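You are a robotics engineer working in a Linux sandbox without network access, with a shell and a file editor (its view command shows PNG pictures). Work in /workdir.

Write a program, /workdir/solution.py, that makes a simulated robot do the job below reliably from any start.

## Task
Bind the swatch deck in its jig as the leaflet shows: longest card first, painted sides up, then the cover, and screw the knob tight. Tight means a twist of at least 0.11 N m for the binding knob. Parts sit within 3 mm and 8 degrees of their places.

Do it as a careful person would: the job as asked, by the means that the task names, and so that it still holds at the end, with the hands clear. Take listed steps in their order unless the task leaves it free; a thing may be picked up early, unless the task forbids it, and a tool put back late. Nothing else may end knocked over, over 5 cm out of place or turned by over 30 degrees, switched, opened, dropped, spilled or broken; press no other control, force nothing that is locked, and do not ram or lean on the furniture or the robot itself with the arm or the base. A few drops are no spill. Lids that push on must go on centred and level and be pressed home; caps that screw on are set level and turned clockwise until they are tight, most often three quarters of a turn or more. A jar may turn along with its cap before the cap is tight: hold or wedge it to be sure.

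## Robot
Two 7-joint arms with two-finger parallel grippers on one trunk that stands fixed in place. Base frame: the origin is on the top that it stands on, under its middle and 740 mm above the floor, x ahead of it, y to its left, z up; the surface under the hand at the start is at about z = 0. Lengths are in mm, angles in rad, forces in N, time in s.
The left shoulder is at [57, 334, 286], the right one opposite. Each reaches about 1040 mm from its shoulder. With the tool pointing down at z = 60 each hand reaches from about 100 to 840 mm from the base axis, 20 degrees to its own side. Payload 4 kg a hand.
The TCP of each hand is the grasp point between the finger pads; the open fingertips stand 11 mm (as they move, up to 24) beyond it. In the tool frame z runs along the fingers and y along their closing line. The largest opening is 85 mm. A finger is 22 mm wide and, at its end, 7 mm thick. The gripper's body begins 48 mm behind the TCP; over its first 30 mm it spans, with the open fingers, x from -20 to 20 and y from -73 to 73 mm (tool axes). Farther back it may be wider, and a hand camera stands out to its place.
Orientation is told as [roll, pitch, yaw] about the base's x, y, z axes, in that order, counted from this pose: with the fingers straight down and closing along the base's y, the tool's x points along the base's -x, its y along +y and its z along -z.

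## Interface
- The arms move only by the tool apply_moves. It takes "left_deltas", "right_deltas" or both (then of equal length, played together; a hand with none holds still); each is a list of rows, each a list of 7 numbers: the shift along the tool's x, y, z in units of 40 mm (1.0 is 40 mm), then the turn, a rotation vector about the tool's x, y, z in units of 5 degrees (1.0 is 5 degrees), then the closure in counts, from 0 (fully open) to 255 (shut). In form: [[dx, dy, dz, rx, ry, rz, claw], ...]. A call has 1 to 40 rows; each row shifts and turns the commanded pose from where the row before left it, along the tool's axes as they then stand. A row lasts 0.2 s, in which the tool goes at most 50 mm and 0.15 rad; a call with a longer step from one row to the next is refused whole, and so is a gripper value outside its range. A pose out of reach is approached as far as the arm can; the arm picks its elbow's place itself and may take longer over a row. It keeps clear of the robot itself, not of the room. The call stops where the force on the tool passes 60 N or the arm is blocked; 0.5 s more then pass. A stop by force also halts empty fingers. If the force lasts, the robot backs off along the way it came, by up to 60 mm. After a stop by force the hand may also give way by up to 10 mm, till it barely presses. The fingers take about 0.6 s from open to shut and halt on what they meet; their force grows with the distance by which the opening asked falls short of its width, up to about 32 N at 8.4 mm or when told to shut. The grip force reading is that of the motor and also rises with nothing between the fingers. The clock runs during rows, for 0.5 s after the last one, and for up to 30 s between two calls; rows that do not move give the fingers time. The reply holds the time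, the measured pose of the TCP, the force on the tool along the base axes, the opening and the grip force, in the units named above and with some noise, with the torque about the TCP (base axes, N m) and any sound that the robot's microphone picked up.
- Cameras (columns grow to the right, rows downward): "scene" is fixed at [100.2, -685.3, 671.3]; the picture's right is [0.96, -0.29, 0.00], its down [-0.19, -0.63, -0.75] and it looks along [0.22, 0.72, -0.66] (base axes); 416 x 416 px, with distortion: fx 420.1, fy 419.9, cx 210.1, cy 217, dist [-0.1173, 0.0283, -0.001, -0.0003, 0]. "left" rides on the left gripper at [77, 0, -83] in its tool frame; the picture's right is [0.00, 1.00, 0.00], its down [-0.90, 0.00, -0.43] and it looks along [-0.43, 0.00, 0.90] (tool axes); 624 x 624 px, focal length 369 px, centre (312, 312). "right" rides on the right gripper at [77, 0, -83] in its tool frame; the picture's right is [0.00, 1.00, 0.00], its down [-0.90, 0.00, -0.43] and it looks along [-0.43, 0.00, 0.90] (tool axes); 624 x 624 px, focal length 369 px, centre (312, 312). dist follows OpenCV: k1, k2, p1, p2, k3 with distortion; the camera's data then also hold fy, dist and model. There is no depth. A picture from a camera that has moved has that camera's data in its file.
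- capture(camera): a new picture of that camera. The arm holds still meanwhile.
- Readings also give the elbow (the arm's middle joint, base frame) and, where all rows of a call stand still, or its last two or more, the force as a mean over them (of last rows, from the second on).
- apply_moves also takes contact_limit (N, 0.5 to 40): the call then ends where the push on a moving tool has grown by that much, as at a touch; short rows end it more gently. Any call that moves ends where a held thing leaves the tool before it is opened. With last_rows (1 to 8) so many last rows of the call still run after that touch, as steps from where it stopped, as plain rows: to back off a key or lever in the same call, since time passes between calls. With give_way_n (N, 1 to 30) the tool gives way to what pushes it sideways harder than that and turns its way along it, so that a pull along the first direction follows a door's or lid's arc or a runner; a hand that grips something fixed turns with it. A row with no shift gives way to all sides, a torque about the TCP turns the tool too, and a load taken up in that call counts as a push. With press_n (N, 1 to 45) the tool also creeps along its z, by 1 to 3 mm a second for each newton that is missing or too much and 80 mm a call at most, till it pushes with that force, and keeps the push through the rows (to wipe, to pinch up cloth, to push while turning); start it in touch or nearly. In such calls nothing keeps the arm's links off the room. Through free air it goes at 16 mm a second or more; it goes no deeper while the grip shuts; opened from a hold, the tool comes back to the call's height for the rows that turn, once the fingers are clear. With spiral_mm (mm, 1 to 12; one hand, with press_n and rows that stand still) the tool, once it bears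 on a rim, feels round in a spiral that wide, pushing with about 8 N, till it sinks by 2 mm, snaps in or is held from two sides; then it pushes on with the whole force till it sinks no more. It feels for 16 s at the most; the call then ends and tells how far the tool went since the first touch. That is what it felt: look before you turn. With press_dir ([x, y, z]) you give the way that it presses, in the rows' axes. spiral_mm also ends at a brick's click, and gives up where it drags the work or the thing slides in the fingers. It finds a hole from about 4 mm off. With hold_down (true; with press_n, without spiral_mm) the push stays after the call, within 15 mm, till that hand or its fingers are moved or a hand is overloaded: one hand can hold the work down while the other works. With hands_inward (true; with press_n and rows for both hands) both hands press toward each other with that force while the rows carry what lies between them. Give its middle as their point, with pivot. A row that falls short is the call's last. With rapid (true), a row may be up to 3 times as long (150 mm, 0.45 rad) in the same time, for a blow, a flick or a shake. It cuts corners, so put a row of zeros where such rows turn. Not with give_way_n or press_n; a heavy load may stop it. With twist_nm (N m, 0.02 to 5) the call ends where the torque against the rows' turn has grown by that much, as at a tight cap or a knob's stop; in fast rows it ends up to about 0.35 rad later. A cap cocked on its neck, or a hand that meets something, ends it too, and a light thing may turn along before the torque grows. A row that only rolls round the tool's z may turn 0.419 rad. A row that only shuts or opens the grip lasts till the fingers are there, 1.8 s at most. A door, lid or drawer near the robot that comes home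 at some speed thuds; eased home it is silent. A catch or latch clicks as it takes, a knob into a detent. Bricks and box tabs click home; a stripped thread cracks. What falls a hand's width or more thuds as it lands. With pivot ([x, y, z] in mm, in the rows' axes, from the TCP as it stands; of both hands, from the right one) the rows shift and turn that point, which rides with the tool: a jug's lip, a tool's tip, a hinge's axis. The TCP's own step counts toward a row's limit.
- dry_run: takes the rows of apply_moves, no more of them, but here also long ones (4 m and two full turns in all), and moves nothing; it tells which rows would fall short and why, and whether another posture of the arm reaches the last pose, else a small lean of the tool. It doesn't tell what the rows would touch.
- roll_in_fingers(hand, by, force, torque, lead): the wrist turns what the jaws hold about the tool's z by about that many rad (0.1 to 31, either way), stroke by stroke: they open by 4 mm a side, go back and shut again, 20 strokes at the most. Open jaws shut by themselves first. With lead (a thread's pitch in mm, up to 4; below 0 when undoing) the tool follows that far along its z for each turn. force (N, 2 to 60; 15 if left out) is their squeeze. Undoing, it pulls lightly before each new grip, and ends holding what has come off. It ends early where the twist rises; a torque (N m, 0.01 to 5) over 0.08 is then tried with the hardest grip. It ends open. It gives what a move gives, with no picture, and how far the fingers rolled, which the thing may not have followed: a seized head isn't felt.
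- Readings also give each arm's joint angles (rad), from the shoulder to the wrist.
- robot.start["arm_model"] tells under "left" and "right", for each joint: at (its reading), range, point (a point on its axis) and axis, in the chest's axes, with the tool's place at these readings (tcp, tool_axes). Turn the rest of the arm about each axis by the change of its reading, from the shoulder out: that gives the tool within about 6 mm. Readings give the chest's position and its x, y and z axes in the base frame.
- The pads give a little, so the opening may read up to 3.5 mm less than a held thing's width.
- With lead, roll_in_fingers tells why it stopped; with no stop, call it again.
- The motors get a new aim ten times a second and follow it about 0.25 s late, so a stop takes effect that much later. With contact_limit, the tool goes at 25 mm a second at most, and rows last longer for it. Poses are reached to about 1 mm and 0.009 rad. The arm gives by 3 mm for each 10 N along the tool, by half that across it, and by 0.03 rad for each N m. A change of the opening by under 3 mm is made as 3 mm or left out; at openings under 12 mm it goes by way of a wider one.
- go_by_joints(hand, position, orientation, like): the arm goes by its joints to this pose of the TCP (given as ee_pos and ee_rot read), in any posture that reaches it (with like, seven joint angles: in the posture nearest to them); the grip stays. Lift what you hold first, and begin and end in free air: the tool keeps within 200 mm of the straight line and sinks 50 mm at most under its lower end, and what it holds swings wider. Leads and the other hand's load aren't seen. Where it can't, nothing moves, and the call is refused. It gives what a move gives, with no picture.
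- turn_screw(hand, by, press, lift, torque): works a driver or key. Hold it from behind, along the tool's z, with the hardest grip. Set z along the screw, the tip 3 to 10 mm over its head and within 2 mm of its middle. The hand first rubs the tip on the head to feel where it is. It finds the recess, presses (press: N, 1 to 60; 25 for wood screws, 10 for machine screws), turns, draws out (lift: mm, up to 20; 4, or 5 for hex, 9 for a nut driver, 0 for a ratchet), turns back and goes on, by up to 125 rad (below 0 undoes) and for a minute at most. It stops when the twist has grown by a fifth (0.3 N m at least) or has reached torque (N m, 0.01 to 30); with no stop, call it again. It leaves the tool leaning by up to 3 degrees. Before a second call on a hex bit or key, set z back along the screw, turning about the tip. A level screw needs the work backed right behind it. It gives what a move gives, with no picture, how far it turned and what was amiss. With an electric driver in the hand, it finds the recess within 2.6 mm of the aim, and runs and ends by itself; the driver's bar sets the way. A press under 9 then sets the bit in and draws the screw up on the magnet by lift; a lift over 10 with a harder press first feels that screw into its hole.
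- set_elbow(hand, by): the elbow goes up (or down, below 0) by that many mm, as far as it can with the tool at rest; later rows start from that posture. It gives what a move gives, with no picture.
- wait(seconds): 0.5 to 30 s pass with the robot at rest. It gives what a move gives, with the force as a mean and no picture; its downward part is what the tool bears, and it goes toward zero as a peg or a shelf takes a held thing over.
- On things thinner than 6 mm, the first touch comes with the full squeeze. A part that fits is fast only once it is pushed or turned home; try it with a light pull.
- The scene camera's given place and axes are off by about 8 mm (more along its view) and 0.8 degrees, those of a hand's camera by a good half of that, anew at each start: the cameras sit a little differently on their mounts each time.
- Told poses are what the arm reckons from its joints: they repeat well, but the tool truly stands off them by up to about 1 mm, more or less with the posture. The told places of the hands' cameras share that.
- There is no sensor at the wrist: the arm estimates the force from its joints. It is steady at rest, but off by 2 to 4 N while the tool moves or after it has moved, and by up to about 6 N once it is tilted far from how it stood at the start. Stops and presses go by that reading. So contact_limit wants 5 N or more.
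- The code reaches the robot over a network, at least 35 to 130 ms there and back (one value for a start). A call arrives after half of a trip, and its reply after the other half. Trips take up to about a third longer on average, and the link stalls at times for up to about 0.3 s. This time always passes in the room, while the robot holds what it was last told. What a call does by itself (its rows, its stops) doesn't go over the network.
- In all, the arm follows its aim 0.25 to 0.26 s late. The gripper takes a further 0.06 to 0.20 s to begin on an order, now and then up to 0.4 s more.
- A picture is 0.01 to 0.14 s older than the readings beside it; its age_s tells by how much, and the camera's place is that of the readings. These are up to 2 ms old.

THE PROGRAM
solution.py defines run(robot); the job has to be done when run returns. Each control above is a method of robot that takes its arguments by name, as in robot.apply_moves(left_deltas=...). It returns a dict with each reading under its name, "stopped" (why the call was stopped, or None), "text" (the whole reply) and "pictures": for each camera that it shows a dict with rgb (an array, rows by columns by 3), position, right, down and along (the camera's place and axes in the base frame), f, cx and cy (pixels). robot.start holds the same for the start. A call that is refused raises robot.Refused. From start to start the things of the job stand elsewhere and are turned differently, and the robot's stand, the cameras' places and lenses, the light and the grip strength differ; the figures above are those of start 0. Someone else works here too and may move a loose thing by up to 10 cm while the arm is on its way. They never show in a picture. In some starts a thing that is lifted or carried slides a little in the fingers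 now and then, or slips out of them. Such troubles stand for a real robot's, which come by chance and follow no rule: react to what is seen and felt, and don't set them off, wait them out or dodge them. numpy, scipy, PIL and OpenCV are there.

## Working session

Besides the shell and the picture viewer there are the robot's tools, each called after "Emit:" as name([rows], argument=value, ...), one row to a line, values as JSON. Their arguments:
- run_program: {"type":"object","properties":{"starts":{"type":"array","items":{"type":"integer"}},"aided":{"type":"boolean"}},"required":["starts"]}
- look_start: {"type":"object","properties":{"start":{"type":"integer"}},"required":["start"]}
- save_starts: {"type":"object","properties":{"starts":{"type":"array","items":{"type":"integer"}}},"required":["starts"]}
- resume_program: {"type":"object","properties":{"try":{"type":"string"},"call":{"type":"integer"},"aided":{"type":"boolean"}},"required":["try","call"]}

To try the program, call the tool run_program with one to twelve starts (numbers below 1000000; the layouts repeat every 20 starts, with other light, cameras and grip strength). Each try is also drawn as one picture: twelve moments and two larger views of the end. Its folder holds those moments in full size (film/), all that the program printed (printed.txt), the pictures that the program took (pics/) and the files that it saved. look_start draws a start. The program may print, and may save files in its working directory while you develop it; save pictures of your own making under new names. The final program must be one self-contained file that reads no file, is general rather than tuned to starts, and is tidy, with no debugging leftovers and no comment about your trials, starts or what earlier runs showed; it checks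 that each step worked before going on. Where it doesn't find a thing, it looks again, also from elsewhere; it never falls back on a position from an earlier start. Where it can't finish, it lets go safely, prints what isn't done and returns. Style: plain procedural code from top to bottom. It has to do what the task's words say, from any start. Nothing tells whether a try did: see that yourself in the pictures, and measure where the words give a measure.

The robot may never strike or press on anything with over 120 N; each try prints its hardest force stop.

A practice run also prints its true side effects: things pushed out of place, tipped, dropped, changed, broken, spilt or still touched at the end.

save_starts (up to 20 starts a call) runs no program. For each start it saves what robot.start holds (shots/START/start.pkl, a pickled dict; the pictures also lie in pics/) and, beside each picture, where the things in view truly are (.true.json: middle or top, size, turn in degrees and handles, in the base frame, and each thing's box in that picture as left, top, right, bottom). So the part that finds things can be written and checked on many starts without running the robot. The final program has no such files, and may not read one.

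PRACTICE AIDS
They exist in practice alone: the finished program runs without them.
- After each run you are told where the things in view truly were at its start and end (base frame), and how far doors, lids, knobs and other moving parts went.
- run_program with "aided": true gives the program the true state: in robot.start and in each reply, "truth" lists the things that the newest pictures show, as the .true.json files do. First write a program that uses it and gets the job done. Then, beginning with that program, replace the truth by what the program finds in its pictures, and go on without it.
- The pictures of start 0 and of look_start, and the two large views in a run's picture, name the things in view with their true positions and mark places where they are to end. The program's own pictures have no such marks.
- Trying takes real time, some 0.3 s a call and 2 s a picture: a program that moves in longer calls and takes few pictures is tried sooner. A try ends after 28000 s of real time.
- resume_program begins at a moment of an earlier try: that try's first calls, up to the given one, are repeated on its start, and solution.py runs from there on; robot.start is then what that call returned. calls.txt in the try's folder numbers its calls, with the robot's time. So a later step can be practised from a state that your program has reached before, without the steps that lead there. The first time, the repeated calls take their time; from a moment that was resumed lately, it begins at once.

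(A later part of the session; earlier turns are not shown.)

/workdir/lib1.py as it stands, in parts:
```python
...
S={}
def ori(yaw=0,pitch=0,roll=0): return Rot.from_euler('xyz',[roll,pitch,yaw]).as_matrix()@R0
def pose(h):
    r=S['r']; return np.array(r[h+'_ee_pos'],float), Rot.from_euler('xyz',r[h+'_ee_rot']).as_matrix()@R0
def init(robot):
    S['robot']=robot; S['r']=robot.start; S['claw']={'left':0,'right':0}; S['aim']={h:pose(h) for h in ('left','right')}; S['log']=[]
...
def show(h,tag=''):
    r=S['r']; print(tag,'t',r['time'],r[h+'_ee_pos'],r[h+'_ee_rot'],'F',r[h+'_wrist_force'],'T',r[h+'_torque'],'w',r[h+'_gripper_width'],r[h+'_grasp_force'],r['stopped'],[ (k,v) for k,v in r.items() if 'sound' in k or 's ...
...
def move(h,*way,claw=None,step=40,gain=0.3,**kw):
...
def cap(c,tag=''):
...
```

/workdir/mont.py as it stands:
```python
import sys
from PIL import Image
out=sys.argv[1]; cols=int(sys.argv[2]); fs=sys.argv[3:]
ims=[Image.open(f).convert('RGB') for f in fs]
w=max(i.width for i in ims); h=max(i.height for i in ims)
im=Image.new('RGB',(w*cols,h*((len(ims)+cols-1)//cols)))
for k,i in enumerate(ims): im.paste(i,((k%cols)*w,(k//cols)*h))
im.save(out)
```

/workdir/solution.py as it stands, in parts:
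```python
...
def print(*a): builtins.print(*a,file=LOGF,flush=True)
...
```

```bash
cd /workdir && cat lib1.py > solution.py && cat >> solution.py <<'E'
def eye(c,R): return (np.array(c,float)-R@[77,0,-83],R)
def run(robot):
    import builtins,io,contextlib
    np.set_printoptions(precision=2,suppress=True,linewidth=200)
    f=open('log.txt','w')
    with contextlib.redirect_stdout(f):
        init(robot); h='right'
        S['T']={t['name']:t for t in robot.start['truth']}
        move('left',([400,450,320],ori()))
        S['r']=robot.go_by_joints(hand='right',position=[394,-40,272],orientation=[0,0.44,0],like=[-0.01,0.33,-0.66,1.45,0.2,1.43,2.49])
        show(h,'joints'); print(S['r']['right_joint angles']); S['aim'][h]=pose(h); cap(h,'overview')
        T=S['T']; u=T['umber swatch card']['centre']; post=np.array([u[0]+21,u[1]-84,56.])
        for dy in (-150,130):
            move(h,eye(post+[15,dy,220],ori(0,0.44))); cap(h,'survey')
        for yaw in (0,-90,-180):
            move(h,(post+[-50,0,110],ori(np.radians(yaw)))); cap(h,'calib'); print(S['r']['right_joint angles'])
        move(h,(post+[-50,0,110],ori(-1.57)),(post+[-50,0,110],ori()))
        move(h,eye(post+[0,0,100],ori())); cap(h,'nadir')
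        for i in range(6):
            c=robot.capture(camera=h)['pictures'][h]; print('cam',c['position'],np.array(c['along'])*1000,np.array(c['right'])*1000)
            S['r']=robot.wait(seconds=0.5); print('tool',S['r']['right_ee_pos'],S['r']['right_ee_rot'])
        for k in range(3):
            move(h,(post+[-60,80*(k-1),35],ori()))
            for dz in (35,22,15,5): move(h,(post+[-60,0,dz],ori()),step=40 if dz>10 else 4)
            for dx in (0.4,0.8,1.2,1.6,1.2,0.8,0.4): move(h,(post+[-60+dx,0,5],ori()),gain=0)
    f.close()
E
echo ok
```

```text
ok
```

Emit:
run_program(starts=[11], aided=true)

```text
start 11: the program ran to its end; ended at 72 s after 64 calls; force stops 0; side effects: none; picture: runs/012_start11/film.png
truly, at the start (base frame, mm): umber swatch card middle [354.0, -23.0, 15.0], turned -90.0 degrees; sienna swatch card middle [254.0, -257.0, 15.0], turned -90.0 degrees; sap swatch card middle [362.0, -389.0, 15.0], turned -90.0 degrees; leaf swatch card middle [366.0, 109.0, 15.0], turned -90.0 degrees; viridian swatch card middle [370.0, -191.0, 15.0], turned -90.0 degrees; cerulean swatch card middle [374.0, -323.0, 15.0], turned -90.0 degrees; ultramarine swatch card middle [234.0, 43.0, 15.0], turned -90.0 degrees; violet swatch card middle [382.0, 43.0, 15.0], turned -90.0 degrees; rose swatch card middle [226.0, -323.0, 15.0], turned -90.0 degrees; alizarin swatch card middle [222.0, -191.0, 15.0], turned -90.0 degrees; burnt orange swatch card middle [218.0, 109.0, 15.0], turned -90.0 degrees; gold swatch card middle [214.0, -389.0, 15.0], turned -90.0 degrees; lemon swatch card middle [402.0, -257.0, 15.0], turned -90.0 degrees; deck cover middle [207.0, -23.0, 16.0], turned -90.0 degrees; binding knob middle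 [429.0, -107.0, 15.0], turned 90.0 degrees; swatch leaflet middle [570.0, -130.0, 133.0], turned -90.0 degrees
truly, at the end (base frame, mm): umber swatch card middle [354.0, -23.0, 15.0], turned -90.0 degrees; sienna swatch card middle [254.0, -257.0, 15.0], turned -90.0 degrees; sap swatch card middle [362.0, -389.0, 15.0], turned -90.0 degrees; leaf swatch card middle [366.0, 109.0, 15.0], turned -90.0 degrees; viridian swatch card middle [370.0, -191.0, 15.0], turned -90.0 degrees; cerulean swatch card middle [374.0, -323.0, 15.0], turned -90.0 degrees; ultramarine swatch card middle [234.0, 43.0, 15.0], turned -90.0 degrees; violet swatch card middle [382.0, 43.0, 15.0], turned -90.0 degrees; rose swatch card middle [226.0, -323.0, 15.0], turned -90.0 degrees; alizarin swatch card middle [222.0, -191.0, 15.0], turned -90.0 degrees; burnt orange swatch card middle [218.0, 109.0, 15.0], turned -90.0 degrees; gold swatch card middle [214.0, -389.0, 15.0], turned -90.0 degrees; lemon swatch card middle [402.0, -257.0, 15.0], turned -90.0 degrees; deck cover middle [207.0, -23.0, 16.0], turned -90.0 degrees; binding knob middle [429.0, -107.0, 15.0], turned 90.0 degrees; deck back middle [298.0, -107.0, 37.0], turned -90.0 degrees
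```

```bash
cd /workdir && cut -c1-130 runs/012_start11/log.txt | sed 's/ F \[.*//' ; d=runs/012_start11/pics; python3 mont.py m.png 4 $(ls $d/*_right.png | sed -n '2,8p')
```

```text
move [400. 450. 320.] err [ 0.3 -0.1  0. ] [-4. -3.  5.] t 3.1 [400.3, 449.9, 320.0] [-0.004, -0.003, 0.005]
joints t 8.7 [394.5, -40.2, 272.2] [0.0, 0.44, 0.0]
[0.276, 0.684, -0.553, 1.183, 0.035, 1.679, 2.363]
move [ 424.3 -257.   168.1] err [-0.8 -0.2 -0.2] [ 2. -0. -1.] t 11.0 [423.5, -257.2, 167.9] [0.002, 0.44, 0.0]
move [424.3  23.  168.1] err [-0.   0.2 -0.2] [-5.  0.  0.] t 13.3 [424.3, 23.2, 167.9] [-0.005, 0.44, -0.002]
move [ 325. -107.  166.] err [ 0.   0.2 -0.4] [4. 0. 2.] t 15.8 [325.0, -106.8, 165.6] [0.004, 0.0, 0.002]
[0.274, 0.332, -0.531, 2.03, 0.222, 0.834, 2.213]
move [ 325. -107.  166.] err [-0.2 -0.2 -0.7] [ 0.  2. -0.] t 20.0 [324.8, -107.2, 165.3] [-0.002, 0.0, -1.571]
[0.578, 0.29, -0.145, 2.037, 0.056, 0.82, 0.817]
move [ 325. -107.  166.] err [-0.2  0.4 -0.4] [ 4.  4. -5.] t 23.4 [324.8, -106.6, 165.6] [-0.004, -0.004, 3.137]
[0.824, 0.279, 0.162, 2.046, -0.068, 0.82, -0.627]
move [ 325. -107.  166.] err [-0.7  0.   0.5] [ 2. -4.  2.] t 29.4 [324.3, -107.0, 166.5] [0.002, -0.004, 0.002]
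move [ 452. -107.   73.] err [ 0.3 -0.4 -1.2] [2. 0. 0.] t 30.9 [452.3, -107.4, 71.8] [0.002, 0.0, 0.0]
cam [ 374.4 -107.5  154.6] [ 433.5    0.2 -901.2] [   1.8 1000.     1.1]
tool [452.0, -107.3, 72.3] [0.002, -0.004, -0.002]
cam [ 374.3 -107.5  154.8] [ 433.7    0.3 -901.1] [   1.9 1000.     1.2]
tool [452.0, -107.3, 72.3] [0.002, -0.004, -0.002]
cam [ 374.3 -107.5  154.8] [ 433.7    0.3 -901.1] [   1.9 1000.     1.2]
tool [452.0, -107.3, 72.3] [0.002, -0.004, -0.002]
cam [ 374.3 -107.5  154.8] [ 433.6    0.3 -901.1] [   1.9 1000.     1.2]
tool [452.0, -107.3, 72.3] [0.002, -0.004, 0.0]
cam [ 374.3 -107.5  154.8] [ 433.7    0.3 -901.1] [   1.9 1000.     1.2]
tool [452.0, -107.3, 72.3] [0.002, -0.004, -0.002]
cam [ 374.3 -107.5  154.8] [ 433.7    0.3 -901.1] [   1.9 1000.     1.2]
tool [452.0, -107.3, 72.3] [0.002, -0.004, 0.0]
move [ 315. -187.   91.] err [-0.6 -0.3 -0.1] [ 2. -5. -2.] t 40.3 [314.4, -187.3, 90.9] [0.002, -0.005, -0.002]
move [ 315. -107.   91.] err [-1.   0.4 -0.5] [-0. -2. -2.] t 41.8 [314.0, -106.6, 90.5] [0.0, -0.002, -0.002]
move [ 315. -107.   78.] err [-0.1  0.2 -0.1] [-5.  4.  0.] t 42.6 [314.9, -106.8, 77.9] [-0.005, 0.004, 0.0]
move [ 315. -107.   71.] err [ 0.2 -0.3  0.6] [-5.  2. -2.] t 43.5 [315.2, -107.3, 71.6] [-0.005, 0.002, -0.002]
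move [ 315. -107.   61.] err [-0.5 -0.3 -0.6] [ 2. -2. -2.] t 44.7 [314.5, -107.3, 60.4] [0.002, -0.002, -0.002]
move [ 315.4 -107.    61. ] err [0.6 0.6 0.3] [ 2. -3. -2.] t 45.5 [316.0, -106.4, 61.3] [0.002, -0.003, -0.002]
move [ 315.8 -107.    61. ] err [-0.3  0.1  0.2] [ 2. -3. -2.] t 46.4 [315.5, -106.9, 61.2] [0.002, -0.003, -0.002]
move [ 316.2 -107.    61. ] err [0.8 0.4 0. ] [ 2. -3. -2.] t 47.2 [317.0, -106.6, 61.0] [0.002, -0.003, -0.002]
move [ 316.6 -107.    61. ] err [ 0.2  0.3 -0.1] [ 2. -3. -2.] t 48.0 [316.8, -106.7, 60.9] [0.002, -0.003, -0.002]
move [ 316.2 -107.    61. ] err [ 0.6  0.3 -0.1] [ 2. -3. -2.] t 48.9 [316.8, -106.7, 60.9] [0.002, -0.003, -0.002]
move [ 315.8 -107.    61. ] err [ 0.4 -0.7 -0.1] [ 2. -3. -2.] t 49.7 [316.2, -107.7, 60.9] [0.002, -0.003, -0.002]
move [ 315.4 -107.    61. ] err [-0.2  0.1 -0.1] [ 2. -3. -2.] t 50.5 [315.2, -106.9, 60.9] [0.002, -0.003, -0.002]
move [ 315. -107.   91.] err [-0.3 -0.3  0.5] [ 2. -5. -2.] t 51.4 [314.7, -107.3, 91.5] [0.002, -0.005, -0.002]
move [ 315. -107.   91.] err [-0.3  0.2  0.2] [ 2. -3. -2.] t 52.2 [314.7, -106.8, 91.2] [0.002, -0.003, -0.002]
move [ 315. -107.   78.] err [ 0.5  0.3 -0.5] [-3.  2. -2.] t 53.0 [315.5, -106.7, 77.5] [-0.003, 0.002, -0.002]
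move [ 315. -107.   71.] err [ 0.1 -0.2  0.2] [-3.  2. -2.] t 53.8 [315.1, -107.2, 71.2] [-0.003, 0.002, -0.002]
move [ 315. -107.   61.] err [ 0.2  0.1 -0.5] [-5.  2. -2.] t 55.0 [315.2, -106.9, 60.5] [-0.005, 0.002, -0.002]
move [ 315.4 -107.    61. ] err [ 0.3 -0.5 -0.4] [5. 2. 5.] t 55.9 [315.7, -107.5, 60.6] [0.005, 0.002, 0.005]
move [ 315.8 -107.    61. ] err [-0.2 -0.4 -0.6] [3. 2. 5.] t 56.7 [315.6, -107.4, 60.4] [0.003, 0.002, 0.005]
move [ 316.2 -107.    61. ] err [ 0.3  0.5 -0.4] [3. 2. 5.] t 57.5 [316.5, -106.5, 60.6] [0.003, 0.002, 0.005]
move [ 316.6 -107.    61. ] err [-0.2  0.4 -0.6] [3. 2. 5.] t 58.4 [316.4, -106.6, 60.4] [0.003, 0.002, 0.005]
move [ 316.2 -107.    61. ] err [ 0.2  0.4 -0.5] [3. 2. 5.] t 59.2 [316.4, -106.6, 60.5] [0.003, 0.002, 0.005]
move [ 315.8 -107.    61. ] err [ 0.6  0.4 -0.5] [3. 2. 5.] t 60.0 [316.4, -106.6, 60.5] [0.003, 0.002, 0.005]
move [ 315.4 -107.    61. ] err [ 0.3 -0.5 -0.7] [3. 2. 5.] t 60.8 [315.7, -107.5, 60.3] [0.003, 0.002, 0.005]
move [315. -27.  91.] err [-0.7  0.4  0.2] [2. 2. 5.] t 62.1 [314.3, -26.6, 91.2] [0.002, 0.002, 0.005]
move [ 315. -107.   91.] err [ 0.3 -1.1 -0.1] [7. 2. 5.] t 63.3 [315.3, -108.1, 90.9] [0.007, 0.002, 0.005]
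move [ 315. -107.   78.] err [0.2 0.1 0.4] [3. 2. 5.] t 64.1 [315.2, -106.9, 78.4] [0.003, 0.002, 0.005]
move [ 315. -107.   71.] err [ 0.  -0.4  0.1] [3. 2. 5.] t 65.0 [315.0, -107.4, 71.1] [0.003, 0.002, 0.005]
move [ 315. -107.   61.] err [ 0.1 -0.1 -0.5] [ 2.  4. -4.] t 66.2 [315.1, -107.1, 60.5] [0.002, 0.004, -0.004]
move [ 315.4 -107.    61. ] err [-0.3 -0.1 -0.4] [-3. -3. -3.] t 67.0 [315.1, -107.1, 60.6] [-0.003, -0.003, -0.003]
move [ 315.8 -107.    61. ] err [-0.2  0.4 -0.3] [-3. -3. -3.] t 67.9 [315.6, -106.6, 60.7] [-0.003, -0.003, -0.003]
move [ 316.2 -107.    61. ] err [ 0.1 -0.2 -0.3] [-2. -3. -3.] t 68.7 [316.3, -107.2, 60.7] [-0.002, -0.003, -0.003]
move [ 316.6 -107.    61. ] err [ 0.6  0.5 -0.2] [-2. -3. -3.] t 69.6 [317.2, -106.5, 60.8] [-0.002, -0.003, -0.003]
move [ 316.2 -107.    61. ] err [ 0.9  0.4 -0.3] [-3. -3. -3.] t 70.4 [317.1, -106.6, 60.7] [-0.003, -0.003, -0.003]
move [ 315.8 -107.    61. ] err [-0.4  0.2 -0.3] [-3. -3. -3.] t 71.2 [315.4, -106.8, 60.7] [-0.003, -0.003, -0.003]
move [ 315.4 -107.    61. ] err [ 0.2  0.3 -0.3] [-3. -3. -3.] t 72.1 [315.6, -106.7, 60.7] [-0.003, -0.003, -0.003]
```

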